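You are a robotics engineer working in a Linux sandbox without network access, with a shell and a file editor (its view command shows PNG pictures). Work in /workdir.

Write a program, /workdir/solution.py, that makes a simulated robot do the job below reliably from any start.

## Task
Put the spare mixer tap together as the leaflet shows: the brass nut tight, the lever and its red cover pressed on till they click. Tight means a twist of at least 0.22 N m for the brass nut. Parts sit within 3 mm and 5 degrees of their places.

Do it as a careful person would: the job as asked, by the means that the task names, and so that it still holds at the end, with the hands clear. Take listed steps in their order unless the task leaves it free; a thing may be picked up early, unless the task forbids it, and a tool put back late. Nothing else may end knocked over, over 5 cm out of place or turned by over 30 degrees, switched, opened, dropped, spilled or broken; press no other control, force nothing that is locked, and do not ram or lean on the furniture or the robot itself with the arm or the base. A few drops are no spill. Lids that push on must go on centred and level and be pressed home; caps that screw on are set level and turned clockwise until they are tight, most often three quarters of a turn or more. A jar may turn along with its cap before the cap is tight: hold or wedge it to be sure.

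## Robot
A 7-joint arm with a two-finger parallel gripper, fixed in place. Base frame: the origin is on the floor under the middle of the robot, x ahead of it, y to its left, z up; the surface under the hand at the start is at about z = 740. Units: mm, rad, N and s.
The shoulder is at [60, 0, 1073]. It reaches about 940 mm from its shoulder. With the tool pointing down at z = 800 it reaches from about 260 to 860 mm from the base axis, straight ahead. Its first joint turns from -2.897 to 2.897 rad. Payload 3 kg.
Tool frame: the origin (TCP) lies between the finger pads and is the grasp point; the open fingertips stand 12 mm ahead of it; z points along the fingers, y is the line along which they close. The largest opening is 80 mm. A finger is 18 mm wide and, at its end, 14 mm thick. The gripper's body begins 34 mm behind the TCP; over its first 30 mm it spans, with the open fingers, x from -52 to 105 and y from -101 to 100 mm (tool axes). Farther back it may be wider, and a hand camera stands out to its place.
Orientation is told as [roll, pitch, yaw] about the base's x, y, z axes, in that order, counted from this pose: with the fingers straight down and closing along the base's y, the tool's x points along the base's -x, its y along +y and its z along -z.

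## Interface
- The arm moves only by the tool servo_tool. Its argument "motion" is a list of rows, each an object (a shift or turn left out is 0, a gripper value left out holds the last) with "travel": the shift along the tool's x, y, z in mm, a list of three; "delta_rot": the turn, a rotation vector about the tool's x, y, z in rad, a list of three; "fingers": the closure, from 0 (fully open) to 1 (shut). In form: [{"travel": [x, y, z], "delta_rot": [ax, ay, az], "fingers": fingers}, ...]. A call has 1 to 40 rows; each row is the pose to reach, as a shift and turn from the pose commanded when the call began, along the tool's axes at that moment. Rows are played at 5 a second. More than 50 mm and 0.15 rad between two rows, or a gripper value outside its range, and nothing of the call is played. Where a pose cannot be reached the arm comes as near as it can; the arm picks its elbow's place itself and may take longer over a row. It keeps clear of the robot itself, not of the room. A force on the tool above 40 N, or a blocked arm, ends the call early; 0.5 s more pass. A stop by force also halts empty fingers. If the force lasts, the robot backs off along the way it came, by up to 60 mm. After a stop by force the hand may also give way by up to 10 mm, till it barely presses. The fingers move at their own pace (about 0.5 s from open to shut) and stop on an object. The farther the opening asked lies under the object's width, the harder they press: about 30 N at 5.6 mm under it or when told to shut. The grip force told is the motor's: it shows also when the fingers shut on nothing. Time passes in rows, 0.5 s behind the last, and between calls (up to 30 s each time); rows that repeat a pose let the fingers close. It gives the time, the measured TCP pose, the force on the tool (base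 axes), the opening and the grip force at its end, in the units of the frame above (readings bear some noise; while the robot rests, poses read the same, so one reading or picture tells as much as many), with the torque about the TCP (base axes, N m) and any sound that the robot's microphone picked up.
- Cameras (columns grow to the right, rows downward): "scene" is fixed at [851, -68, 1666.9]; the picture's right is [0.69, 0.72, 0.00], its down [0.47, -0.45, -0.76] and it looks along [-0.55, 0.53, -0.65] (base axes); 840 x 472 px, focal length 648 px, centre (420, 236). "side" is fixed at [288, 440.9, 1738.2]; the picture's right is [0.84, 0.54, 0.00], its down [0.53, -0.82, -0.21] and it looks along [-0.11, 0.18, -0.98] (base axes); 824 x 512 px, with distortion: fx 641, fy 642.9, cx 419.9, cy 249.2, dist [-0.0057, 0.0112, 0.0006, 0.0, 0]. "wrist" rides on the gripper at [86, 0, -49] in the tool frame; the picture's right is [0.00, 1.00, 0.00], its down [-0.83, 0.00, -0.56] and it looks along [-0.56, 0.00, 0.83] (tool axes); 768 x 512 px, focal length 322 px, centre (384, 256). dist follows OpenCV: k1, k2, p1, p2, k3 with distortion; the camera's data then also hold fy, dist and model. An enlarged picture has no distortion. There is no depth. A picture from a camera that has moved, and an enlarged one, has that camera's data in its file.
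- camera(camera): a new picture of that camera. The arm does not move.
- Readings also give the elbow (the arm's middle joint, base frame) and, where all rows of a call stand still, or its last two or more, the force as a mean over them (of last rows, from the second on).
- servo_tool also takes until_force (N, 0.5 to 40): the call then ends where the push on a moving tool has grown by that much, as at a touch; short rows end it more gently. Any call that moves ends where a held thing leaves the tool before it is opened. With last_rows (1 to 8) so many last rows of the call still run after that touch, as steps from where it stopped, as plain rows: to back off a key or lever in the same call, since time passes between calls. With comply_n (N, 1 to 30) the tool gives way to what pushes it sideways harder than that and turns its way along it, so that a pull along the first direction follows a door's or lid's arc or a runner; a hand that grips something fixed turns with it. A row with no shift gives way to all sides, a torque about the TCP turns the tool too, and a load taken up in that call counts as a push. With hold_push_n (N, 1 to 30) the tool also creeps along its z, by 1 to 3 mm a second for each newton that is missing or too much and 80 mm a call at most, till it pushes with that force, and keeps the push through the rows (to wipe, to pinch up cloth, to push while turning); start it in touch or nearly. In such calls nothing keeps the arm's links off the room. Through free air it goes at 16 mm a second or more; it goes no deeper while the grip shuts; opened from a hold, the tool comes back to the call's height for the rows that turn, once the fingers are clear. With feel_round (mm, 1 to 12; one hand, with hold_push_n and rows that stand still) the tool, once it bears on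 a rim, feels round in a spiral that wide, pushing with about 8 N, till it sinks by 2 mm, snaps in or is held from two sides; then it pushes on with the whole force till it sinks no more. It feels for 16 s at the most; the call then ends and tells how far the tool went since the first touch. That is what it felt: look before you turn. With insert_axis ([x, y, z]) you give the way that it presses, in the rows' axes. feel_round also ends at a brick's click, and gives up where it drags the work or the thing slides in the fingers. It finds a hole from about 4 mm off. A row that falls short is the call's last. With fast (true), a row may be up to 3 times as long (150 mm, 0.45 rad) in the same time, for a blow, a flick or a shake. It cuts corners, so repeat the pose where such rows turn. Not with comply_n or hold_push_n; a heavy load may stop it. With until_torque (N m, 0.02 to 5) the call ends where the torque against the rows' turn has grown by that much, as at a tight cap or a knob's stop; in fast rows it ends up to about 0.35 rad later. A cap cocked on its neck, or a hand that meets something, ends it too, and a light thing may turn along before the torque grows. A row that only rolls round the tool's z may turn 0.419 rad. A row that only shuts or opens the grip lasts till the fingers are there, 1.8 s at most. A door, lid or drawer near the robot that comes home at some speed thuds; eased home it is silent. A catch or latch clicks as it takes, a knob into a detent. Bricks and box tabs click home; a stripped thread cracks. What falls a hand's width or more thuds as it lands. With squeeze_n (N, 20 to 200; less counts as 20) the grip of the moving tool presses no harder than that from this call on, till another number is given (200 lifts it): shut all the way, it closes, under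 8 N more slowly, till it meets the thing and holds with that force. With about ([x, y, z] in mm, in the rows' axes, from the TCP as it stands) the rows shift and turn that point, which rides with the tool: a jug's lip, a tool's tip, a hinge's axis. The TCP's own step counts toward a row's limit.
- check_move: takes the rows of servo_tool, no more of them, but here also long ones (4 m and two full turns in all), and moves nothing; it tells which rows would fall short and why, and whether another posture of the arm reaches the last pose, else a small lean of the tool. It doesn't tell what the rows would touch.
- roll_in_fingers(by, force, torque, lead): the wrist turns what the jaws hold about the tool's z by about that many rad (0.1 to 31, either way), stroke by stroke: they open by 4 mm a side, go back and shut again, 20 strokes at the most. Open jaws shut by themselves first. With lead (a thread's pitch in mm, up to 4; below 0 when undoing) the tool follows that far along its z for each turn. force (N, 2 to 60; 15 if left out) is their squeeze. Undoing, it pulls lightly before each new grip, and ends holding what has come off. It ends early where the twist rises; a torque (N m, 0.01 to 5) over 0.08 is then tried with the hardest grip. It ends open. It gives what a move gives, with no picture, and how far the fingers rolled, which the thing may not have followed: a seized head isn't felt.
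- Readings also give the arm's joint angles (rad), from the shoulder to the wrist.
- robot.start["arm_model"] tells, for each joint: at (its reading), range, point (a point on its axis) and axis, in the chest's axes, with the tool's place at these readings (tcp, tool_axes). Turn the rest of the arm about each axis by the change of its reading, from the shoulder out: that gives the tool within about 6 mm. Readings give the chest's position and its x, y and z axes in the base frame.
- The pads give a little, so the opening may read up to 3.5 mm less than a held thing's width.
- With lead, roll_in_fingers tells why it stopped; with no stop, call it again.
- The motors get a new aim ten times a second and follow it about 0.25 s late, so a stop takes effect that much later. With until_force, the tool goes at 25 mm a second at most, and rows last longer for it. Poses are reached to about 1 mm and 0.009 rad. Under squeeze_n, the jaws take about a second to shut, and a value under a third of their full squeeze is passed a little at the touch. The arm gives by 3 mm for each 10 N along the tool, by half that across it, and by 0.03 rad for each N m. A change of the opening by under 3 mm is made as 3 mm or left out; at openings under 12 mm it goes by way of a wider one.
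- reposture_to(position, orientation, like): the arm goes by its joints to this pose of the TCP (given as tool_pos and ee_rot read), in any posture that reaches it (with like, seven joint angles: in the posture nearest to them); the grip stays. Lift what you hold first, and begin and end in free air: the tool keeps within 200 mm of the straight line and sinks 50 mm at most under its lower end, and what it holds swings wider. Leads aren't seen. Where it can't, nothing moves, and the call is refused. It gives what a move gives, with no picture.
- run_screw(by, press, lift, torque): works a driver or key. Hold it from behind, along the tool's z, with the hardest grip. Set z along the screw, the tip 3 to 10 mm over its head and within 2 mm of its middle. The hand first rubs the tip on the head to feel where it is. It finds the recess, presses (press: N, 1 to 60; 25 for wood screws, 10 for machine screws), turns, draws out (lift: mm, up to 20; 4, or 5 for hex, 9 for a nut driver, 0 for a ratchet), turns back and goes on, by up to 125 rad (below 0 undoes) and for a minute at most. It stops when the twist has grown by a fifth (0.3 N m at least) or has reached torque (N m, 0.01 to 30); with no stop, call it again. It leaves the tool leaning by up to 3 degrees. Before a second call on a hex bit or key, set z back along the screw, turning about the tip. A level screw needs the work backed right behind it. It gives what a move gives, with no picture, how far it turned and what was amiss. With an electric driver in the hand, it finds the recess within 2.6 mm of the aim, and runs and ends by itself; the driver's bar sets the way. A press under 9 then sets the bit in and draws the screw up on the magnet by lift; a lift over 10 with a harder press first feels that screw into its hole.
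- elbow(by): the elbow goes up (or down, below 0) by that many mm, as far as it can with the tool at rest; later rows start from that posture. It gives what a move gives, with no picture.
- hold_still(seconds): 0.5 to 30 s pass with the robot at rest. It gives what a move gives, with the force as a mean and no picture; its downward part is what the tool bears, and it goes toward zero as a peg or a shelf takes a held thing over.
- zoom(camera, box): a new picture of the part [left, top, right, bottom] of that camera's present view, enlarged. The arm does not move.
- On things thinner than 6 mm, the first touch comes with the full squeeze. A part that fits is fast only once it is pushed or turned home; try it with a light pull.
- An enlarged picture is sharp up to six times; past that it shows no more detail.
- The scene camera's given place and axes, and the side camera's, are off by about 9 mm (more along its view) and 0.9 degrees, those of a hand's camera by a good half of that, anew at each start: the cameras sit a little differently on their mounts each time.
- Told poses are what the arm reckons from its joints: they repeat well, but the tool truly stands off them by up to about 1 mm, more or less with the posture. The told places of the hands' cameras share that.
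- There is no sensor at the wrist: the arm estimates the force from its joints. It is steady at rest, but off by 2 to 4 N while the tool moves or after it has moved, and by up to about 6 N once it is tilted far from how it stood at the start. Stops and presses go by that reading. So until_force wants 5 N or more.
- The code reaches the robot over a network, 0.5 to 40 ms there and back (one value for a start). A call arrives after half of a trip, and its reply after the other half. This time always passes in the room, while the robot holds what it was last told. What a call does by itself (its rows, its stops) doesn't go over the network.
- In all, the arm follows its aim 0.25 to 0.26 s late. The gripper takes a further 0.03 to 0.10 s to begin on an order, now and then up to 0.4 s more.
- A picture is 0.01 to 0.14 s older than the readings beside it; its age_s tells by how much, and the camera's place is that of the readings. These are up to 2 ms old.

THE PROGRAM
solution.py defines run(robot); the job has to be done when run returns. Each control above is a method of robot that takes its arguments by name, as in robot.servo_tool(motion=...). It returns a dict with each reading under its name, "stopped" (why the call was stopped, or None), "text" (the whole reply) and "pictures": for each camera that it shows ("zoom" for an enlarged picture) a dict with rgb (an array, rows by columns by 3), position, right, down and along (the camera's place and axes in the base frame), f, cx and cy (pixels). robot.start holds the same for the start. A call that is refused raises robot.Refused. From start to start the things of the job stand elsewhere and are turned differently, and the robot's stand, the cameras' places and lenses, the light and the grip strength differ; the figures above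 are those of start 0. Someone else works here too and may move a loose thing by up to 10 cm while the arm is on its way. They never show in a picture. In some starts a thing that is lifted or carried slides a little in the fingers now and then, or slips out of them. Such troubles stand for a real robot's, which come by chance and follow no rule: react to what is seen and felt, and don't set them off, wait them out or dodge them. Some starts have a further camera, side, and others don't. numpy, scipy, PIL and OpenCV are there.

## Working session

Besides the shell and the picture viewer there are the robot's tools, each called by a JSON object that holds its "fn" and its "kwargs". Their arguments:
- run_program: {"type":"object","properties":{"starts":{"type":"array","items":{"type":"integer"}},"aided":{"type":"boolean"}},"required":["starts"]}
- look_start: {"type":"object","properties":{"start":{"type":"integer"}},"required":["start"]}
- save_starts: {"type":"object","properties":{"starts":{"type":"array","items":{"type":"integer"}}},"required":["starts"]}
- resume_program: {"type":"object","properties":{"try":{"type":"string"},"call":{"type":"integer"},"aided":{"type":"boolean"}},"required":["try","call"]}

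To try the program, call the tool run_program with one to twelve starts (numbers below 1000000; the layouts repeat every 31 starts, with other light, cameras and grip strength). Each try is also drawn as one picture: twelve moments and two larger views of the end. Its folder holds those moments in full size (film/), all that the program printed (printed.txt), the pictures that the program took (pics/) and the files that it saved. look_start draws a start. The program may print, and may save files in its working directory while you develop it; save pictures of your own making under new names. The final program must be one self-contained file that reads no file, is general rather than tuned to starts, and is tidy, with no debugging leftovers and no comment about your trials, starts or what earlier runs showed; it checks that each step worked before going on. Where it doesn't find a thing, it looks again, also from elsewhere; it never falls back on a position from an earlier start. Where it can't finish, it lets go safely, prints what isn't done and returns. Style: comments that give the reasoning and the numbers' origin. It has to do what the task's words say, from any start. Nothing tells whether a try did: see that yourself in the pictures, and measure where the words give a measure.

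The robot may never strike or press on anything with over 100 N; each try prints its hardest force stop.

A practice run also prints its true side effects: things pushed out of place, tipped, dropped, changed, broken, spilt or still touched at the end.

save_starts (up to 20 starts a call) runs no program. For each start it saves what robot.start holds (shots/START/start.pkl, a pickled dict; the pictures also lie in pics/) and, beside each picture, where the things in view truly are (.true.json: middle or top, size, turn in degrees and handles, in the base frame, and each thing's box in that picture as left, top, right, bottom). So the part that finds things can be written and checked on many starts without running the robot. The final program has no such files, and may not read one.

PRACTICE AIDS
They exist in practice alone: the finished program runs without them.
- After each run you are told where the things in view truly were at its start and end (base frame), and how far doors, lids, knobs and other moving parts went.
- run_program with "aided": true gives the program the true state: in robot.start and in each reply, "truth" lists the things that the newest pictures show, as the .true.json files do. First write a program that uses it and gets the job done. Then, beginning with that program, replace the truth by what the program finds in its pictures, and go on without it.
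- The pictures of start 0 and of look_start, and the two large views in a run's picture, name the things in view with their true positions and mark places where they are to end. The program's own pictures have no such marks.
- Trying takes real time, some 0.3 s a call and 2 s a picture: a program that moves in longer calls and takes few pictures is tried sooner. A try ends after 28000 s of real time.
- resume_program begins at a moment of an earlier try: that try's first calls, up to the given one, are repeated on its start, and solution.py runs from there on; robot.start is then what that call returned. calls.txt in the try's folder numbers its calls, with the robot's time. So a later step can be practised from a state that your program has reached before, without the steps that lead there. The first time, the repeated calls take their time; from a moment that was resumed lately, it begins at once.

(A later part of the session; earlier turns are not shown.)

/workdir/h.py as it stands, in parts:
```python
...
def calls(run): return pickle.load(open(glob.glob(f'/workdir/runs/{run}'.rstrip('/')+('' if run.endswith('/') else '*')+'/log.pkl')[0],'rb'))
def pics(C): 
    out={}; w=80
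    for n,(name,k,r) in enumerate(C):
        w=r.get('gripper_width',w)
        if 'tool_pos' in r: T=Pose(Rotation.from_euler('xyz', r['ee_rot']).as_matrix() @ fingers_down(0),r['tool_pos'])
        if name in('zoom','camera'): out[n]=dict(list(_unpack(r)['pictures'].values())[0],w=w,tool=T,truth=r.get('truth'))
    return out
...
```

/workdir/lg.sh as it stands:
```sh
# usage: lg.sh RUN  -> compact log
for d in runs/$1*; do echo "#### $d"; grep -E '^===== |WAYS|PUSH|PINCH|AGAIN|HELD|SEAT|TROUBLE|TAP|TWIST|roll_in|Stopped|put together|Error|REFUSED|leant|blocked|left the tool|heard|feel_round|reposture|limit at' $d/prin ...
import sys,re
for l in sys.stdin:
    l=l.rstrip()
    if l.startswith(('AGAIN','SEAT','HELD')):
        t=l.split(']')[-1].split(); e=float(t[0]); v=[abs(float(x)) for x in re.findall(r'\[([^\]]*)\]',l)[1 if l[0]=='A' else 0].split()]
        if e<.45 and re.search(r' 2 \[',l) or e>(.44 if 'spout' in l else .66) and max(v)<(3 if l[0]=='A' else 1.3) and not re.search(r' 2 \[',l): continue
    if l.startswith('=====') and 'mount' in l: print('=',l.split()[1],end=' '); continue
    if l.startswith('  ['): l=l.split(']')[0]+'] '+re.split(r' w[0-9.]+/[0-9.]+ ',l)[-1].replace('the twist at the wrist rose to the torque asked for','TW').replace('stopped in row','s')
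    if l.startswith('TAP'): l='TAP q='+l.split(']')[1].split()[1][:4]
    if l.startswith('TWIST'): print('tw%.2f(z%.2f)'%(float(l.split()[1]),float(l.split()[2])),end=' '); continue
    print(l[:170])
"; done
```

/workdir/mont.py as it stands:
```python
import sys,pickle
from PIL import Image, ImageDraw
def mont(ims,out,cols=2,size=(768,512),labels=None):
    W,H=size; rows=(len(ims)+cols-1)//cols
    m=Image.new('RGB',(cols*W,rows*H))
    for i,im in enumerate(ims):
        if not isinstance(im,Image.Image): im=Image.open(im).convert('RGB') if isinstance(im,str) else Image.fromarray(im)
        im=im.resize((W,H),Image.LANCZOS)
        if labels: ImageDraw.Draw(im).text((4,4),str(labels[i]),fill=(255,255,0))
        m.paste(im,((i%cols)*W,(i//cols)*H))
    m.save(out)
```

```bash
cd /workdir; sh lg.sh 045; sed -n '/===== 0/,$p' runs/045_start274/printed.txt | grep -v "^      miss" | cut -c1-230 | head -150
```

```text
#### runs/045_start273
TAP q=0.78
===== 0 spout [223.54 533.55 746.66] [-64.31  -0.66  47.92] 35.6
= 0 = 1 = 2 HELD slip ring [-0.03  0.02 -1.4 ] [ 0.21  0.14 -0.  ] 0.8
===== 3 cartridge [364.74 445.79 740.  ] [ 0.52  0.52 48.24] 39.1
===== 3 lever [519.77 394.28 740.  ] [-56.78  -2.86  31.52] 33.8
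  [122] s 7: the held thing left the tool; the commanded pose is now the measured one
TROUBLE the lever slipped in the fingers
WAYS lever [(1, 0.7, 0.0, [471.0, 691.0, 759.0]), (1, 0.7, 0.0, [471.0, 691.0, 759.0]), (0, 0.35, 2.65, [469.0, 691.0, 772.0]), (0, 0.32, 3.04, [474.0, 698.0, 758.0])]
===== 3 lever [523.79 400.36 740.  ] [ 0.31  0.24 19.06] 59
= 3 = 4 HELD slip ring [ 0.29  0.06 -1.41] [-0.46  0.42  0.02] 0.81
= 5 = 6   [232] fingers rolled: 17.802 | strokes: 7
  [239] fingers rolled: 1.466 | strokes: 3 | stopped: TW
tw0.60(z-0.15) = 7 = 8   [313] heard: snap | s 14: FORCE
SEAT lever 2 [0.17 0.13 0.01] [-0.08  0.06  0.4 ] 0.71 0.8788849115371704
= 9   [333] heard: snap | s 12: FORCE
The tap is put together: the brass nut is tight, and the lever and its cover have clicked.
#### runs/045_start274
TAP q=0.83
= 0   [33] heard: thud | s 21: the held thing left the tool; the commanded pose is now the measured one
TROUBLE the base seal slipped in the fingers
WAYS base seal [(0, 0.43, 0.45, [-224.0, 721.0, 753.0]), (0, 0.42, 0.46, [-224.0, 721.0, 753.0]), (0, 0.42, 0.38, [-224.0, 722.0, 753.0]), (0, 0.41, 0.38, [-224.0, 722.0,
WAYS base seal [(0, 0.23, 1.0, [312.0, 265.0, 759.0]), (0, 0.23, 2.14, [315.0, 271.0, 760.0]), (0, 0.16, 2.49, [313.0, 266.0, 759.0]), (0, 0.16, 0.63, [314.0, 265.0, 758.
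WAYS base seal [(0, 0.1, 0.28, [-33.0, 238.0, 750.0]), (0, 0.09, 0.26, [-31.0, 245.0, 749.0]), (0, 0.09, 0.24, [-35.0, 237.0, 751.0]), (0, 0.09, 0.26, [-33.0, 245.0, 749.
WAYS base seal [(0, 0.1, 0.7, [39.0, 247.0, 760.0]), (0, 0.1, 0.25, [40.0, 246.0, 751.0]), (0, 0.1, 0.28, [41.0, 246.0, 750.0]), (0, 0.1, 2.43, [40.0, 247.0, 759.0])]
WAYS base seal [(0, 0.09, 2.34, [-104.0, 237.0, 761.0]), (0, 0.08, 0.64, [-109.0, 239.0, 759.0]), (0, 0.08, 2.39, [-108.0, 240.0, 760.0]), (0, 0.08, 2.56, [-113.0, 242.0,
Stopped: the base seal wasn't found. Not done: base seal, plinth ring, slip ring, spout, slip ring, cartridge, brass nut, dome cover, lever, red cover.
===== 0 base seal mount [  6.19 -23.09  14.  ] 25
  [24] t65.2 10  [-2.6 613.5 834.4] [0.0 0.0 -2.875] F[0.5 -0.8 -1.5] T[0.04 -0.09 -0.02] w25.0/0.0 
  [25] t66.2 elbow by=400 [-2.6 613.4 834.6] [0.0 -0.002 -2.875] F[0.8 -0.5 -0.7] T[0.0 0.05 -0.05] w25.0/0.0 out of reach approached as far as the arm can: row 1
  [26] pic
AGAIN base seal [ -9.14 637.26 760.1 ] [-0.61  0.39  0.1 ] [ 0. -0. -0.] 0.88 0.9961317181587219
  [27] t67.7 3  [-2.5 614.5 818.7] [0.0 -0.002 -2.875] F[0.1 -0.7 0.2] T[0.16 0.09 0.04] w25.0/0.0 
  [28] t70.6 12 until_force=6.0 [-2.3 614.1 777.1] [0.0 -0.002 -2.875] F[0.9 -1.3 1.3] T[0.22 0.14 -0.06] w25.0/0.0 
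  [29] t71.5 2 until_force=6.0 [-3.1 613.8 774.0] [-0.004 0.007 -2.876] F[-0.3 -0.7 0.0] T[0.1 -0.02 -0.06] w25.0/0.1 
  [30] t72.4 2 until_force=6.0 [-2.9 614.0 774.1] [0.0 -0.002 -2.876] F[-0.8 -0.2 -0.3] T[0.07 -0.14 -0.03] w25.0/0.0 
  [31] t73.7 3 squeeze_n=60 [-2.9 613.9 774.1] [0.0 -0.002 -2.876] F[-0.8 -0.3 -0.3] T[0.07 -0.14 -0.04] w7.7/23.8 
  [32] t75.6 7 until_force=20 [-3.0 614.0 789.6] [0.0 -0.002 -2.876] F[0.6 -1.1 -0.8] T[0.12 -0.13 -0.09] w7.5/24.2 
  [33] t80.1 26  [120.0 664.6 884.3] [0.003 0.005 1.831] F[0.1 -1.9 -1.4] T[0.08 -0.02 0.05] w0.0/18.1 heard: thud | stopped in row 21: the held thing left the tool; the commanded pose is now the measured one
TROUBLE the base seal slipped in the fingers
Trying again, as the base seal slipped in the fingers.
  [34] t81.4 3  [120.0 664.6 884.3] [0.003 0.005 1.831] F[-0.3 -2.2 -1.1] T[0.17 -0.02 0.05] w25.0/0.0 
  [35] t83.5 8  [120.6 665.2 944.2] [0.003 0.005 1.831] F[0.4 -1.2 -1.6] T[0.13 -0.01 0.0] w25.0/0.1 
  [36] t86.9 14  [179.9 667.6 942.9] [0.001 0.0 0.496] F[0.6 -0.6 -0.2] T[0.08 0.16 0.0] w79.7/0.1 
  [37] pic
  [38] t91.1 18  [180.0 668.9 943.6] [0.0 0.002 2.288] F[1.0 -0.6 -0.4] T[0.01 0.02 -0.03] w79.7/0.0 
  [39] pic
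SEAT base seal 2 [-0.14  0.08 -0.57] [ 0.09 -0.09 -0.  ] 0.23 0.00027365225832909346
SEAT base seal 2 [-0.88  0.32 95.87] [-16.17  -1.99  -0.28] 0.32 0.05854753777384758
SEAT base seal 2 [ 0.68  0.1  88.85] [-20.54   7.46   0.4 ] 0.27 0.059620000422000885
SEAT base seal 2 [-0.78 -0.63 85.87] [-2.4   1.55  0.04] 0.3 0.06952226161956787
SEAT base seal 2 [-0.48 -0.71 84.02] [-6.18  1.09  0.03] 0.29 0.056319497525691986
SEAT base seal 2 [ 1.22  0.67 80.12] [-3.73 -1.44 -0.21] 0.2 0.028833549469709396
SEAT base seal 2 [-0.14 -0.38 65.83] [-1.64  4.29  0.04] 0.15 0.03151600807905197
SEAT base seal 2 [ 0.08  0.84 56.5 ] [ 0.3  -1.82 -0.02] 0.15 0.014534199610352516
SEAT base seal 2 [ 0.02  0.23 48.69] [ 3.4   3.25 -0.06] 0.16 0.006473852787166834
SEAT base seal 2 [ 0.32  0.68 42.74] [ 4.17  2.53 -0.01] 0.17 0.006615457125008106
SEAT base seal 2 [-0.45  0.08 34.78] [ 2.73 -4.02  0.07] 0.17 0.0017514440696686506
SEAT base seal 2 [-0.16  0.84 30.76] [ 1.23 -1.48 -0.02] 0.2 0.001426681992597878
SEAT base seal 2 [ 0.13  0.38 28.91] [-5.12 -2.41 -0.01] 0.2 0.0005295739974826574
SEAT base seal 2 [-1.35  1.83 21.76] [-5.31  0.61  0.01] 0.17 0.0009229115676134825
SEAT base seal 2 [ 0.52  6.51 11.33] [ 5.09 -0.45 -0.06] 0.17 0.0020836610347032547
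SEAT base seal 2 [ 0.08  0.99 -0.58] [ 6.23 -1.91  0.01] 0.28 0.001513236085884273
SEAT base seal 2 [-0.63 -2.58 92.52] [51.18 -8.95  3.78] 0.29 0.0432279109954834
SEAT base seal 2 [-1.28  0.36 94.29] [26.24 33.09 -1.89] 0.29 0.06215107813477516
SEAT base seal 2 [ -5.02   3.77 100.79] [ 0.69 40.89  0.23] 0.27 0.05836419761180878
SEAT base seal 2 [-0.5  -0.4  93.54] [-33.73  27.91  -1.7 ] 0.3 0.04013688117265701
SEAT base seal 2 [-0.56  0.   93.77] [-43.94   2.07   0.71] 0.3 0.048340894281864166
SEAT base seal 2 [ 0.34 -0.62 92.81] [-33.68 -29.42   0.72] 0.3 0.058678317815065384
SEAT base seal 2 [-0.82 -0.19 95.69] [ -5.95 -39.45   1.94] 0.31 0.045741137117147446
SEAT base seal 2 [ 0.64  1.01 93.53] [ 39.01 -32.62  -2.03] 0.3 0.01292197685688734
  [40] t105.8 18  [-125.6 575.7 1080.2] [0.0 0.0 1.889] F[1.3 -1.8 -0.6] T[0.28 0.1 0.08] w79.7/0.0 
  [41] pic
  [42] t107.9 8  [-14.9 428.8 1079.9] [0.007 -0.002 1.738] F[-0.6 -0.5 -2.4] T[0.08 -0.19 0.08] w79.7/0.0 
  [43] pic
  [44] t109.9 7  [137.0 429.3 1081.0] [-0.005 0.003 1.396] F[-1.0 -1.8 -0.6] T[0.04 -0.09 -0.04] w79.7/0.1 
  [45] pic
  [46] t112.1 8  [174.7 635.3 1080.7] [0.0 0.0 1.389] F[0.1 -4.3 0.9] T[0.44 -0.03 0.01] w79.7/0.1 
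  [47] pic
  [48] t114.9 11  [279.9 376.9 1079.8] [0.002 -0.009 1.042] F[0.5 -1.3 -0.9] T[0.15 -0.05 -0.03] w79.7/0.1 
  [49] pic
  [50] t117.1 8  [435.3 475.9 1078.5] [-0.002 0.001 0.91] F[0.1 -1.8 -1.0] T[0.1 0.09 -0.12] w79.7/0.1 
  [51] pic
FOUND slip ring False (np.float64(1.29), array([  9.52, 815.98, 759.77]), 0.0)
FOUND slip ring False (np.float64(1.28), array([  0.51, 726.4 , 760.02]), 0.0)
FOUND base seal False None
FOUND dome cover False (np.float64(1.18), array([228.67, 540.24, 739.78]), 0.0)
FOUND cartridge False (np.float64(1.12), array([286.02, 741.7 , 739.83]), 0.0)
FOUND spout False (np.float64(1.2), array([-97.89, 645.97, 752.53]), 0.01)
FOUND lever False (np.float64(1.16), array([392.39, 710.96, 739.84]), 0.0)
FOUND plinth ring False (np.float64(1.25), array([288.44, 663.82, 740.07]), 0.0)
FOUND brass nut False (np.float64(1.2), array([184.35, 787.01, 739.57]), 0.0)
FOUND red cover False (np.float64(1.18), array([491.59, 489.86, 739.98]), 0.0)
FOUND base seal True (np.float64(0.21), array([-229.51,  723.82,  747.88]), 0.3)
  [52] t141.3 18  [-51.4 679.8 1081.2] [-0.002 0.005 1.726] F[1.3 -2.5 -1.8] T[0.17 -0.11 0.1] w79.7/0.0 
  [53] pic
  [54] t143.3 7  [-168.5 646.4 1080.7] [0.001 -0.002 1.913] F[1.8 0.0 -1.3] T[0.09 0.02 -0.03] w79.7/0.0 
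  [55] pic
WAYS base seal [(0, 0.43, 0.45, [-224.0, 721.0, 753.0]), (0, 0.42, 0.46, [-224.0, 721.0, 753.0]), (0, 0.42, 0.38, [-224.0, 722.0, 753.0]), (0, 0.41, 0.38, [-224.0, 722.0, 751.0])]
FOUND slip ring False (np.float64(1.29), array([  9.52, 815.98, 759.77]), 0.0)
FOUND slip ring False (np.float64(1.28), array([  0.51, 726.4 , 760.02]), 0.0)
FOUND base seal False None
FOUND dome cover False (np.float64(1.18), array([228.67, 540.24, 739.78]), 0.0)
FOUND cartridge False (np.float64(1.12), array([286.02, 741.7 , 739.83]), 0.0)
FOUND spout False (np.float64(1.2), array([-97.89, 645.97, 752.53]), 0.01)
FOUND lever False (np.float64(1.16), array([392.39, 710.96, 739.84]), 0.0)
FOUND plinth ring False (np.float64(1.25), array([288.44, 663.82, 740.07]), 0.0)
FOUND brass nut False (np.float64(1.2), array([184.35, 787.01, 739.57]), 0.0)
FOUND red cover False (np.float64(1.18), array([491.59, 489.86, 739.98]), 0.0)
FOUND base seal True (np.float64(0.21), array([314.42, 265.69, 747.88]), 0.3)
  [56] t178.3 31  [398.3 114.4 1077.7] [0.003 -0.002 1.326] F[0.4 0.0 -1.2] T[0.16 0.11 0.03] w79.7/0.1 
  [57] t179.5 elbow by=400 [398.1 114.7 1077.4] [0.005 0.0 1.326] F[0.0 -1.5 -0.2] T[0.25 0.01 -0.07] w79.7/0.0 out of reach approached as far as the arm can: row 1
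  [58] pic
  [59] t182.7 13  [157.8 341.6 1079.6] [0.0 -0.002 0.292] F[-0.1 -2.1 -1.4] T[0.09 0.0 -0.05] w79.7/0.0 
  [60] t183.6 elbow by=400 [157.9 341.6 1079.4] [0.0 -0.002 0.293] F[-1.1 -2.3 -1.4] T[0.23 -0.16 -0.02] w79.7/0.0 out of reach approached as far as the arm can: row 1
  [61] pic
WAYS base seal [(0, 0.23, 1.0, [312.0, 265.0, 759.0]), (0, 0.23, 2.14, [315.0, 271.0, 760.0]), (0, 0.16, 2.49, [313.0, 266.0, 759.0]), (0, 0.16, 0.63, [314.0, 265.0, 758.0])]
FOUND slip ring False (np.float64(1.29), array([  9.52, 815.98, 759.77]), 0.0)
FOUND slip ring False (np.float64(1.28), array([  0.51, 726.4 , 760.02]), 0.0)
FOUND base seal False None
FOUND dome cover False (np.float64(1.18), array([228.67, 540.24, 739.78]), 0.0)
FOUND cartridge False (np.float64(1.12), array([286.02, 741.7 , 739.83]), 0.0)
FOUND spout False (np.float64(1.2), array([-97.89, 645.97, 752.53]), 0.01)
FOUND lever False (np.float64(1.16), array([392.39, 710.96, 739.84]), 0.0)
FOUND plinth ring False (np.float64(1.25), array([288.44, 663.82, 740.07]), 0.0)
FOUND brass nut False (np.float64(1.2), array([184.35, 787.01, 739.57]), 0.0)
FOUND red cover False (np.float64(1.18), array([491.59, 489.86, 739.98]), 0.0)
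FOUND base seal True None
  [62] t216.1 10  [406.5 311.5 1079.8] [-0.005 0.002 0.729] F[-0.6 -0.5 -1.1] T[0.07 -0.18 -0.03] w79.7/0.0 
  [63] pic
  [64] t219.1 12  [343.5 624.4 1081.3] [0.007 -0.002 1.147] F[0.7 -2.4 -0.3] T[0.28 -0.05 0.04] w79.7/0.0 
  [65] pic
  [66] t222.7 15  [254.3 297.8 1080.3] [0.001 0.002 2.491] F[0.0 -2.0 0.7] T[0.32 0.04 0.03] w79.7/0.1 
  [67] pic
  [68] t225.7 12  [123.4 350.1 1079.5] [-0.002 -0.002 1.396] F[2.5 -1.4 -0.7] T[0.22 0.1 0.1] w79.7/0.0 
  [69] t226.9 elbow by=400 [123.7 350.1 1079.4] [-0.002 -0.002 1.396] F[1.0 -2.8 1.2] T[0.4 0.09 0.12] w79.7/0.1 out of reach approached as far as the arm can: row 1
  [70] pic
  [71] t230.2 12  [-19.1 348.1 1080.6] [-0.001 -0.004 0.29] F[2.2 -1.0 -2.2] T[0.2 0.15 0.06] w79.7/0.1 
  [72] t231.2 elbow by=400 [-19.1 348.0 1080.4] [-0.001 -0.002 0.29] F[2.4 -0.7 -2.3] T[0.19 0.18 0.11] w79.7/0.0 out of reach approached as far as the arm can: row 1
  [73] pic
  [74] t234.6 14  [10.2 684.1 1079.1] [0.004 0.003 1.643] F[2.7 -1.2 0.3] T[0.14 0.21 -0.05] w79.7/0.0 
  [75] pic
  [76] t237.1 10  [-95.1 439.4 1079.8] [0.002 -0.002 1.911] F[0.4 -0.7 -1.5] T[0.12 0.07 0.03] w79.7/0.0 
  [77] pic
FOUND slip ring False (np.float64(1.27), array([  9.44, 816.06, 759.78]), 0.0)
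FOUND slip ring False (np.float64(1.27), array([  0.45, 726.43, 760.01]), 0.0)
FOUND base seal False None
FOUND dome cover False (np.float64(1.19), array([228.67, 540.24, 739.78]), 0.0)
FOUND cartridge False (np.float64(1.11), array([286.26, 742.06, 739.67]), 0.0)
FOUND spout False (np.float64(1.15), array([-98.11, 646.08, 752.33]), 0.01)
FOUND lever False (np.float64(1.16), array([392.54, 710.86, 739.85]), 0.0)
FOUND plinth ring False (np.float64(1.24), array([288.74, 664.14, 739.92]), 0.0)
FOUND brass nut False (np.float64(1.23), array([184.21, 786.62, 739.82]), 0.0)
FOUND red cover False (np.float64(1.18), array([491.75, 489.62, 739.82]), 0.0)
FOUND base seal True (np.float64(0.32), array([-29.65, 241.59, 747.88]), 0.3)
  [78] t269.4 9  [104.7 353.1 1080.8] [0.0 0.0 2.441] F[0.3 -1.1 -0.8] T[0.17 0.11 -0.06] w79.7/0.0 
  [79] pic
  [80] t274.2 16  [-58.7 334.6 1078.7] [0.0 -0.005 0.914] F[2.2 -0.5 -1.1] T[0.11 0.26 -0.08] w79.7/0.0 
  [81] pic
WAYS base seal [(0, 0.1, 0.28, [-33.0, 238.0, 750.0]), (0, 0.09, 0.26, [-31.0, 245.0, 749.0]), (0, 0.09, 0.24, [-35.0, 237.0, 751.0]), (0, 0.09, 0.26, [-33.0, 245.0, 749.0])]
FOUND slip ring False (np.float64(1.27), array([  9.44, 816.06, 759.78]), 0.0)
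FOUND slip ring False (np.float64(1.27), array([  0.45, 726.43, 760.01]), 0.0)
FOUND base seal False None
FOUND dome cover False (np.float64(1.19), array([228.67, 540.24, 739.78]), 0.0)
FOUND cartridge False (np.float64(1.11), array([286.26, 742.06, 739.67]), 0.0)
FOUND spout False (np.float64(1.15), array([-98.11, 646.08, 752.33]), 0.01)
FOUND lever False (np.float64(1.16), array([392.54, 710.86, 739.85]), 0.0)
FOUND plinth ring False (np.float64(1.24), array([288.74, 664.14, 739.92]), 0.0)
FOUND brass nut False (np.float64(1.23), array([184.21, 786.62, 739.82]), 0.0)
FOUND red cover False (np.float64(1.18), array([491.75, 489.62, 739.82]), 0.0)
FOUND base seal True (np.float64(0.28), array([ 41.52, 240.64, 747.88]), 0.3)
  [82] t307.7 15  [200.3 327.8 1080.5] [0.002 -0.002 2.171] F[-0.7 -1.8 -0.6] T[0.24 -0.11 -0.02] w79.7/0.0 
  [83] t309.0 elbow by=400 [200.1 327.8 1080.2] [0.001 0.0 2.169] F[0.3 -2.3 -0.7] T[0.28 -0.05 0.05] w79.7/0.0 out of reach approached as far as the arm can: row 1
  [84] pic
  [85] t313.0 14  [-58.2 336.1 1080.5] [-0.007 -0.002 0.909] F[-0.2 -0.9 -1.5] T[0.14 -0.18 0.02] w79.7/0.1 
  [86] pic
WAYS base seal [(0, 0.1, 0.7, [39.0, 247.0, 760.0]), (0, 0.1, 0.25, [40.0, 246.0, 751.0]), (0, 0.1, 0.28, [41.0, 246.0, 750.0]), (0, 0.1, 2.43, [40.0, 247.0, 759.0])]
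```

```bash
cd /workdir && cat > t89.py <<'EOF'
from h import *
P=pics(calls('045_start274'))
ims=[P[n]['rgb'] for n in (41,45,47,75)]
im=np.vstack([np.hstack(ims[:2]),np.hstack(ims[2:])])
cv2.imwrite('/tmp/a.png',im[...,::-1])
EOF
export OMP_NUM_THREADS=1; python t89.py
```

```text
(no output)
```

View /tmp/a.png

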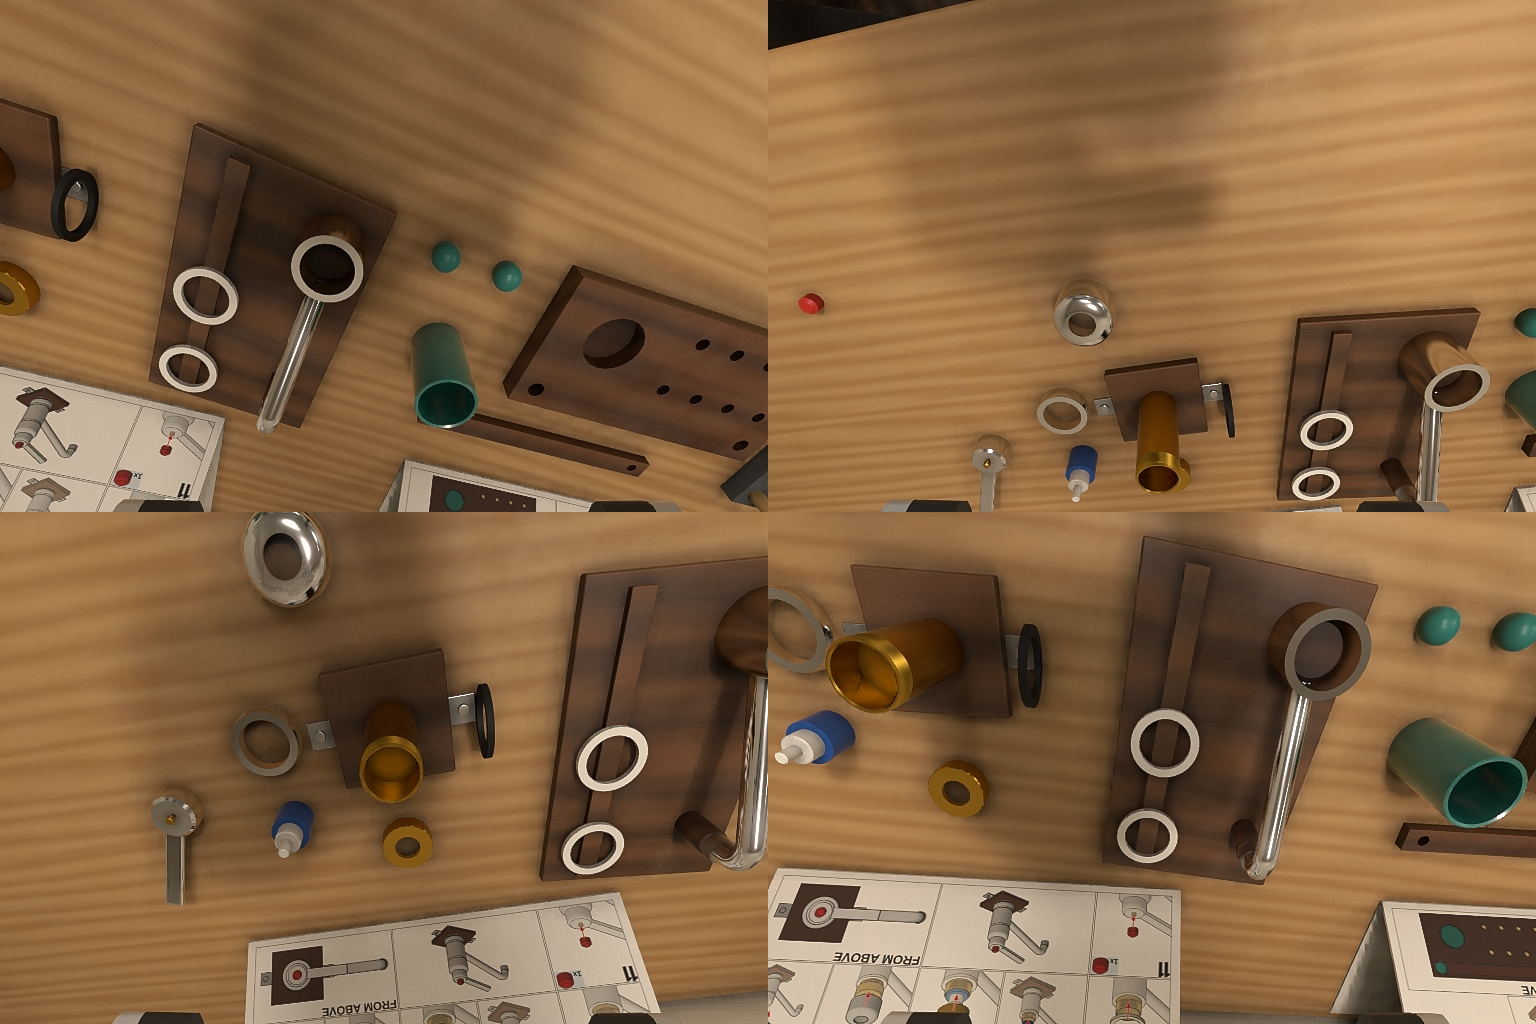

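```bash
cd /workdir && cp bak/final_b.py solution.py && wc -l src/*.py && cat src/f_find.py
```

```text
   120 src/a_base.py
   254 src/b_shapes.py
   299 src/c_vision.py
    24 src/d_find0.py
   172 src/e_arm.py
   387 src/f_find.py
   322 src/g_plan.py
   581 src/h_job.py
  2159 total


# ----------------------------------------------------------------------------------------- finding things

VERBOSE = False  #DBG
def some(items, count):
    return items[np.linspace(0, len(items) - 1, count).astype(int)]


def disc(width):
    return cv2.getStructuringElement(cv2.MORPH_ELLIPSE, (int(width) | 1,) * 2)


def apart(shape, one, other):
    """How far two poses of a shape lie apart, in mm. A turn about its own axis counts only if it shows."""
    points = np.array([shape.middle, (0, 0, 0)])
    return float(np.linalg.norm(one(points) - other(points), axis=1).max())


def marks(shape, rest, count=48):
    """Points where the shape at rest shows its colour (weight over 0), and points just beside it."""
    points, rise = rest(shape.points), shape.normals @ rest.R[2]
    on_top = (rise > 0.7) & ~shape.hides(shape.points, rest.inv()(Z * 5000))
    own = np.flatnonzero(np.where(shape.stuff == 'chrome', on_top, rise > -0.5))    # chrome sides mirror the bench
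    beside = (points[own][:, None] + ring(8) * 11).reshape(-1, 3)
    clear = some(np.flatnonzero(cKDTree(points[:, :2]).query(beside[:, :2])[0] > 6), count)
    stuffs = shape.stuff[np.r_[some(own, count), own[clear // 8]]]
    # In a slanted view a tall thing's sides cover some of the points beside it, so these count for less.
    against = 1.0 if 'chrome' in stuffs else min(1.0, 25 / np.ptp(points[:, 2]))
    return np.vstack([points[some(own, count)], beside[clear]]), stuffs, np.repeat([1, -against], count) / count


def stands_out(views, shape, pose):
    """Whether a view shows other colours than the shape's own in a band from 3 to 10 round its outline.

    That holds for 0.8 or more of the band round a part, and for about 0.4 round a patch of a leaflet.
    """
    def share(view):
        outside = np.ones(view.rgb.shape[:2], np.uint8)
        cv2.fillConvexPoly(outside, cv2.convexHull(view.project(pose(shape.points)).astype(np.int32)), 0)
        gap = cv2.distanceTransform(outside, cv2.DIST_L2, 3) * np.linalg.norm(pose.t - view.camera.t) / view.focal
        band = view.open_pixels() * (gap > 3) * (gap < 10)
        return (band * (1 - np.max([view.likeness_map(s) for s in set(shape.stuff)], 0))).sum() / (band.sum() + 1)

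    stands_out.share = [round(float(share(view)), 2) for view in views]  #DBG
    return any(share(view) > 0.6 for view in views)


class Chart:
    """The views laid over a grid round the tap, layer by layer. A thing's colour gathers where it truly is."""
    STEP = 3.0
    CORNER, CELLS = np.array([-720.0, -450.0, 0.0]), (480, 290, 42)     # in the tap's axes

    def __init__(self, views, tap):
        self.views, self.frame = views, tap.at_height(TABLE) @ Pose(t=self.CORNER)
        self.floor = self.frame(np.moveaxis(np.indices(self.CELLS[:2] + (1,)), 0, -1)[:, :, 0] * self.STEP)
        self.unexplained = [v.open_pixels().copy() for v in views]
        self.stacks = {}

    def to_pixel(self, view, layer):
        """The homography from one layer of the grid to a view."""
        grid = view.camera.inv() @ self.frame
        lens = np.array([[view.focal, 0, view.centre[0]], [0, view.focal, view.centre[1]], [0, 0, 1]])
        return lens @ np.c_[grid.R[:, 1], grid.R[:, 0], grid.t / self.STEP + grid.R[:, 2] * layer]

    def laid(self, images, layer):
        """The sum of one image for each view, as they fall on a layer."""
        return sum(cv2.warpPerspective(image, self.to_pixel(view, layer), self.CELLS[1::-1],
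                                       flags=cv2.INTER_LINEAR | cv2.WARP_INVERSE_MAP)
                   for view, image in zip(self.views, images))

    def layers(self, stuff):
        """Layer by layer, each cell's likeness to a material as a mean over the views that show the cell."""
        images = [np.dstack([v.likeness_map(stuff) * u, u]) for v, u in zip(self.views, self.unexplained)]
        for layer in range(self.CELLS[2]):
            sums = self.laid(images, layer)
            yield sums[..., 0] / np.maximum(sums[..., 1], 1.4)      # one view alone counts less

    def on_floor(self, stuff):
        return next(self.layers(stuff))

    def stack(self, stuff):
        """All layers, in whole per cent to save memory."""
        if stuff not in self.stacks:
            self.stacks[stuff] = np.dstack([np.rint(100 * layer).astype(np.uint8) for layer in self.layers(stuff)])
        return self.stacks[stuff]

    def explain(self, shape, pose):
        """Takes a known thing's pixels out, so that they aren't taken for another thing."""
        stuffs = {'chrome' if s == 'white' else s for s in shape.stuff} - {'dark'}
        for view, unexplained in zip(self.views, self.unexplained):
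            outline = np.zeros_like(unexplained)
            radius = int(4 * view.focal / np.linalg.norm(pose.t - view.camera.t)) + 1
            for pixel in np.clip(view.project(pose(shape.points)), -99, 9999).astype(int):
                cv2.circle(outline, pixel.tolist(), radius, 1, -1)
            unexplained[(outline > 0) & (sum(view.likeness_map(s) for s in stuffs) > 0.2)] = 0
        self.stacks = {}

    def blank(self, cells):
        """Takes out the pixels that fall on these cells of the floor."""
        for view, unexplained in zip(self.views, self.unexplained):
            mask = cv2.warpPerspective(cells.astype(np.uint8), self.to_pixel(view, 0), unexplained.shape[::-1])
            unexplained[mask > 0] = 0

    def candidates(self, shape, rests, yaws, count):
        """The poses at which the shape's colours fit best. `rests` holds (pose at rest, mask of allowed cells).

        Some ways to rest fit any patch of that colour, so the best two of each way come on top of the count.
        """
        strides = np.array([self.CELLS[1] * self.CELLS[2], self.CELLS[2], 1])
        found = []
        for way, (rest, allowed) in enumerate(rests):
            points, stuffs, weights = marks(shape, rest)
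            lead = np.argmin(np.linalg.norm(points - np.median(points[weights > 0], 0), axis=1) + 99 * (weights < 0))
            layer = round(points[lead, 2] / self.STEP)
            seeds = np.argwhere((self.stack(stuffs[lead])[:, :, layer] > 30) & allowed)
            for yaw in yaws if len(seeds) else []:
                steps = np.rint((points - points[lead]) @ turn(Z * yaw).T / self.STEP).astype(int) @ strides
                cells = seeds @ strides[:2] + layer
                score = sum(self.stack(stuff).take(cells + step, mode='clip') * (weight / 100)
                            for stuff, step, weight in zip(stuffs, steps, weights))
                for _ in range(count):
                    best = np.argmax(score)
                    spot = standing(np.r_[seeds[best] * self.STEP, 0], yaw) @ Pose(t=-points[lead] * [1, 1, 0])
                    found.append((score[best], way, self.frame @ spot @ rest))
                    score[np.linalg.norm(seeds - seeds[best], axis=1) * self.STEP < 15] = -1
        kept, ways = [], []
        for score, way, pose in sorted(found, key=lambda f: -f[0]):
            wanted = score > 0.2 and (len(kept) < count or ways.count(way) < 2)
            if wanted and all(apart(shape, pose, k) > 14 for _, k in kept):
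                kept.append((score, pose))
                ways.append(way)
        return kept

    def best(self, shape, rests, yaws, spread, others=(), least=0.45):
        """The candidate whose edges and colours both fit best, as (quality, pose); None if none fits.

        Things that are there match 0.53 to 0.9 of their edges, chance matches up to 0.43.
        """
        found = []
        for score, pose in self.candidates(shape, rests, yaws, 8):
            if found and max(f[0] for f in found) > 0.7 + score / 2:
                break
            views = [v for v in self.views if v.shows(pose(some(shape.points, 60))).mean() > 0.5]
            views = sorted(views, key=lambda v: np.linalg.norm(v.camera.t - pose.t))[:4]
            if views:
                pose, edges = fit(views, shape, pose, spread, turn(Z * pose.yaw), 3 + 1.2 * spread[0], others)
                if VERBOSE: print('   cand', round(score, 2), pose.t, round(pose.tilt, 2), round(edges, 2), colour_match(views, shape, pose, others), len(views))  #DBG
                if edges > least and (colour_match(views, shape, pose, others) or 0) > 0.5:
                    found.append((edges + score / 2, pose))
        return max(found, key=lambda f: f[0], default=None)


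class Part:
    """One part of the kit. `pose` is None while its place isn't known."""

    def __init__(self, name):
        self.name, self.shape, self.recipe = name, SHAPES[name], RECIPES[name]
        self.pose, self.fitted = None, False
        self.failed = []        # tool poses from which the fingers didn't get it
        self.round = name not in ('spout', 'lever')
        self.lost = False       # once it has gone missing, it may lie any way up
        self.duds = []          # places where the present search took something else for it
        self.hub = self.shape.points[self.shape.points[:, 0] > -30]     # all of it but a pipe or a handle
        foot = self.shape.points[self.shape.points[:, 2] < 0.5]
        self.topples = np.arctan2(foot[:, 1].max(), self.shape.middle[2])       # the tilt past which it falls over

    def top(self, pose):
        """Its direction that points up when it stands. The spout tips from its hub on to its nozzle."""
        return pose.R @ turn(Y * 0.26 * (self.name == 'spout')) @ Z

    def tipped(self, pose):
        return angle_between(self.top(pose), Z)

    def lies_over(self, other):
        """Whether its pipe or handle passes over another part."""
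        if self.round or self.pose is None:
            return False
        points, below = self.pose(self.shape.points[self.shape.points[:, 0] < -30]), other.pose(other.shape.points)
        near = cKDTree(below[:, :2]).query(points[:, :2])[0] < 2.5
        return bool((points[near, 2] > below[:, 2].max() + 1).any())

    def flipped(self, pose):
        """The pose in which its hub fills the same place the other way up."""
        return pose @ Pose(turn(X * np.pi), Z * self.hub[:, 2].max())

    def settled(self, pose):
        """Where it ends up when it is let go in a pose that is nearly upright."""
        R = turn_onto(self.top(pose), Z) @ pose.R
        return Pose(R, (*pose.t[:2], TABLE - (self.shape.points @ R[2]).min()))

    def rests(self, upset):
        """The ways it may rest, as (axes, height of what it rests on): as set out or, if `upset`, after a fall."""
        if self.name == 'spout' and not upset:
            # It tips more or less where one end is on the board. On its side, the nozzle lies 0.1 rad lower.
            ways = [(turn(Y * -pitch), 0) for pitch in (0.19, 0.26)]
            ways += [(turn(Y * -pitch), BOARD_TOP) for pitch in (0, 0.26, 0.35)]
            return ways + [(turn(Y * -0.1) @ turn(X * roll), 0) for roll in (np.pi / 2, -np.pi / 2)]
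        if self.name == 'spout':
            return [(turn(Y * -pitch) @ turn(X * roll), height) for roll in (1.57, -1.57, 0.5, -0.5, 3.14)
                    for pitch, height in ((-0.1, 0), (0.15, BOARD_TOP), (0.3, RAIL_TOP))]
        if self.shape.size[2] < 6:
            tilts = [turn(0.3 * way) for way in ring(8)] if upset else [np.eye(3)]
            return [(R, height) for R in tilts for height in ((0,) if upset else (0, BOARD_TOP, RAIL_TOP))]
        ways = [(0, np.pi), (0, np.pi / 2)] if upset else [(0, 0)]
        if self.name == 'lever' and upset:      # on its side its handle sinks to the bench; upside down it may rise
            ways = [(0, np.pi), (0.37, np.pi), (-0.135, np.pi / 2), (-0.135, -np.pi / 2)]
        return [(turn(Y * pitch) @ turn(X * roll), height) for pitch, roll in ways for height in (0, BOARD_TOP)]


class Bench:
    """What stands where."""
    # Things that are hard to mistake come first; each one found is no longer mistaken for a later one.
    SEARCH_ORDER = ('slip ring', 'base seal', 'dome cover', 'cartridge', 'spout', 'lever', 'plinth ring')

    def __init__(self, tap):
        self.tap = tap
        self.parts = [Part(name) for name in LEAFLET]
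        self.spout = self.parts[LEAFLET.index('spout')]
        self.fixed, self.leaflets, self.clutter = [(BODY, tap)], np.zeros((0, 3)), np.zeros((0, 3))

    def missing(self):
        return [p.name for p in self.parts if p.pose is None]

    def on_tap(self, part):
        return part.pose is not None and np.linalg.norm((part.pose.t - self.tap.t)[:2]) < 25

    def things(self, without=()):
        return self.fixed + [(p.shape, p.pose) for p in self.parts if p.pose is not None and p not in without]

    def survey(self, views):
        """Finds the loose parts afresh, but for those that were examined from close by. Gives the parts sought."""
        chart = Chart(views, self.tap)
        loose = [p for p in self.parts if p.pose is None or not (p.lost or self.on_tap(p))]
        for part in loose:
            part.pose = None
        self.fixed = [(BODY, self.tap)]
        wood = chart.on_floor('bench') + chart.on_floor('dark')
        on_bench = (cv2.blur(wood, (41, 41)) > 0.4) & (np.linalg.norm(chart.floor[..., :2], axis=-1) < 960)
        free = on_bench & ~self.find_leaflets(chart)
        # No part covers a disc of 75, so a grey patch that does is furniture beyond the bench's edge.
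        grey, unseen = chart.on_floor('chrome') > 0.4, chart.laid(chart.unexplained, 0) < 0.5
        slabs = cv2.morphologyEx((grey | unseen).astype(np.uint8), cv2.MORPH_OPEN, disc(75 / chart.STEP)) * grey
        chart.blank(cv2.dilate(slabs, disc(7)))
        for shape, pose in self.things():
            chart.explain(shape, pose)
        for shape, yaws, spread in ((BOARD, np.arange(-0.8, 0.8, 0.05), [5, 5, 0, 0, 0, 0.05]),
                                    (POT, [0], [8, 8, 0, 0, 0, 0])):
            found = chart.best(shape, [(Pose(), free)], yaws, spread, least=0.3)    # nothing else has their looks
            if found:
                self.fixed.append((shape, found[1]))
        self.fixed += [(KNOB, pose) for score, pose in chart.candidates(KNOB, [(Pose(), free)], [0], 3) if score > 0.62]
        support = Relief(np.vstack([pose(shape.points) for shape, pose in self.fixed])).under(chart.floor, 16) - TABLE
        order = sorted(loose, key=lambda p: ((self.SEARCH_ORDER + (p.name,)).index(p.name), p.lost))
        for upset, part in itertools.product((False, True), order):
            if part.pose is None:
                self.find_part(chart, part, upset, free, support)
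        # Whatever else isn't bare bench, or wasn't seen, counts as 30 high: the tallest of the other kit's flat parts.
        strange = cv2.morphologyEx((chart.on_floor('bench') < 0.25).astype(np.uint8), cv2.MORPH_OPEN, np.ones((4, 4)))
        cells = chart.floor[strange > 0]
        known = cKDTree(np.vstack([pose(shape.points)[:, :2] for shape, pose in self.things()]))
        self.clutter = cells[np.isinf(known.query(cells[:, :2], distance_upper_bound=35)[0])] + Z * 30
        return loose

    def find_leaflets(self, chart):
        """Notes the leaflets as obstacles; gives the cells that they cover. They are 265 high and lean 0.44 rad."""
        grey = chart.on_floor('chrome') > 0.4
        seen = chart.laid(chart.unexplained, 0) > 0.5
        # Behind a leaflet's foot there is no bare bench, and the foot is longer than the lever.
        shown, bare = (np.cumsum(c[:, ::-1], 1)[:, ::-1] for c in (seen, chart.on_floor('bench') > 0.5))
        paper = (grey & (bare < 0.2 * shown)) | ~seen
        paper = cv2.morphologyEx(paper.astype(np.uint8), cv2.MORPH_OPEN, np.ones((47, 3)))
        paper = cv2.morphologyEx(cv2.dilate(paper, np.ones((1, 7))) * grey, cv2.MORPH_OPEN, np.ones((13, 3)))
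        paper = np.maximum.accumulate((paper > 0) & (self.tap.inv()(chart.floor)[..., 1] > 0), 1)
        chart.blank(cv2.dilate(paper.astype(np.uint8), disc(5)))
        # Seen from aside, a leaflet's top covers bench beyond its ends. There the border of the paper runs steeply.
        first = np.where(paper.any(1), paper.argmax(1), -1)
        even = maximum_filter(first, 7) + maximum_filter(-first, 7) <= 2
        columns = np.flatnonzero(maximum_filter(even & (first >= 0), 7))
        feet = chart.floor[columns, first[columns]]
        feet = feet[self.tap.inv()(feet)[:, 1] < 310]
        upward = Z + np.tan(0.44) * self.tap.R[:, 1]
        self.leaflets = (feet[:, None] + np.outer(np.arange(0, 270, 4.0), upward)).reshape(-1, 3)
        return paper

    def find_part(self, chart, part, upset, free, support):
        rests = []
        for place in part.duds:
            free = free & (np.linalg.norm((chart.floor - place)[..., :2], axis=-1) > 50)
        for R, height in part.rests(upset):
            rest = Pose(R, Z * (height - (part.hub @ R[2]).min()))
            rests.append((rest, free & (support > height - 3) if part.name != 'spout' else free))
        turnable = not part.round or (upset and part.shape.size[2] > 6)
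        yaws = np.arange(72) * np.pi / 36 if turnable else [0]
        if part.name == 'spout' or upset:
            spread = [5, 5, 4, 0.15, 0.12, 0.08]
        else:
            spread = [3, 3, 1.5, 0.01, 0.01, 0.06 * turnable]
        found = chart.best(part.shape, rests, yaws, spread, self.things()[:1])
        if not found and upset:         # it may lean on something; a closer look will tell
            found = next(iter(chart.candidates(part.shape, rests, yaws, 1)), None)
            part.lost = True
        print('FOUND', part.name, upset, found and (round(found[0], 2), found[1].t, round(found[1].tilt, 2)))  #DBG
        if found:
            part.pose = found[1]
            chart.explain(part.shape, part.pose)
            self.rest(part)

    def tell_way_up(self, part, rough, views):
        """From afar the ways that a part may lie look alike. This tries them all on enlarged views."""
        middle, others = rough(part.shape.middle), self.things([part])
        floor = Relief(np.vstack([pose(shape.points) for shape, pose in self.fixed])).under(middle, 6)
        floor = floor if floor < TABLE + RAIL_TOP + 1 else TABLE

        def weigh(guess):
            pose, edges = fit(views, part.shape, guess, [4, 4, 2.5, 0.13, 0.13, 0.15], np.eye(3), 10, others)
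            sunk = TABLE - pose(part.shape.points)[:, 2].min()      # the wrong way up, it fits a step too low
            colours = stands_out(views, part.shape, pose) and colour_match(views, part.shape, pose, others)
            if VERBOSE: print('   way', round(guess.tilt, 2), pose.t, round(pose.tilt, 2), round(edges, 2), colour_match(views, part.shape, pose, others), round(sunk, 1))  #DBG
            return plain_match(edges, colours), edges - 0.04 * max(0.0, sunk - 0.5), pose

        def resting(axes):
            return Pose(axes, (*(middle - axes @ part.shape.middle)[:2], floor - (part.hub @ axes[2]).min()))

        found = [weigh(rough)]
        for R in [R for upset in (False, True) for R, height in part.rests(upset) if height == 0]:
            rolls = part.round and abs(R[2, 2]) < 0.5
            found += [weigh(resting(turn(Z * yaw) @ R)) for yaw in (TURNS if rolls else [rough.yaw])]
        if part.round and max(f[1] for f in found) < 0.63:      # it may lean on something
            found += [weigh(resting(turn(tilt * way))) for tilt in (0.7, np.pi - 0.7) for way in ring(8)]
        if part.shape.size[2] > 6:
            twin = part.flipped(max(found, key=lambda f: f[1])[2])
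            found += [weigh(Pose(turn(Z * yaw) @ twin.R, twin.t)) for yaw in ((0,) if part.round else (-0.2, 0, 0.2))]
        print('WAYS', part.name, [(int(k), round(float(e), 2), round(p.tilt, 2), p(part.shape.middle).round().tolist()) for k, e, p in sorted(found, key=lambda f: -f[1] - f[0])[:4]])  #DBG
        plain, _, pose = max(found, key=lambda f: f[:2])
        part.pose = pose if plain else None
        if plain:
            self.rest(part)

    def rest(self, part):
        """Sets an upright part exactly on what is under it: pictures tell the height worse than the bench does."""
        if part.pose.tilt < 0.06 and not self.on_tap(part):
            foot = part.pose(part.shape.points[part.shape.points[:, 2] < 0.5])
            under = Relief(np.vstack([pose(shape.points) for shape, pose in self.fixed])).under(foot, 4)
            drop = part.pose.t[2] - np.percentile(under, 85)
            if abs(drop) < 9:
                part.pose = standing(part.pose.t - Z * drop, part.pose.yaw)

    def relief(self, without=(), more=()):
        """All that stands on the bench, without some parts and with some more (shape, pose)."""
        clutter = self.clutter
        for part in without:
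            if part.pose is not None:
                distance = cKDTree(part.pose(part.shape.points)).query(clutter, distance_upper_bound=45)[0]
                clutter = clutter[distance > 45]
        points = [pose(shape.points) for shape, pose in self.things(without) + list(more)]
        return Relief(np.vstack(points + [self.leaflets, clutter]))


class Relief:
    """The height of all that stands on the bench. What clears it can also be lifted straight up."""
    CELL, HALF = 2.0, 620

    def __init__(self, points):
        heights = np.full((2 * self.HALF, 2 * self.HALF), TABLE, np.float32)
        np.maximum.at(heights, self.cells(points), points[:, 2])
        self.maps = {0: cv2.morphologyEx(heights, cv2.MORPH_CLOSE, np.ones((3, 3)))}       # fills in between points

    def cells(self, points):
        cells = np.clip(np.rint(points[..., :2] / self.CELL).astype(int) + self.HALF, 0, 2 * self.HALF - 1)
        return cells[..., 0], cells[..., 1]

    def under(self, points, margin):
        """The greatest height within a margin round each point."""
        if margin not in self.maps:
            self.maps[margin] = cv2.dilate(self.maps[0], disc(2 * margin / self.CELL))
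        return self.maps[margin][self.cells(points)]

    def gap(self, points, margin):
        return (points[..., 2] - self.under(points, margin)).min(-1)

    def room(self, points):
        """How far each point lies from the nearest thing, seen from above."""
        if 'room' not in self.maps:
            bare = (self.maps[0] < TABLE + 3).astype(np.uint8)
            self.maps['room'] = cv2.distanceTransform(bare, cv2.DIST_L2, 5) * self.CELL
        return self.maps['room'][self.cells(points)]
```

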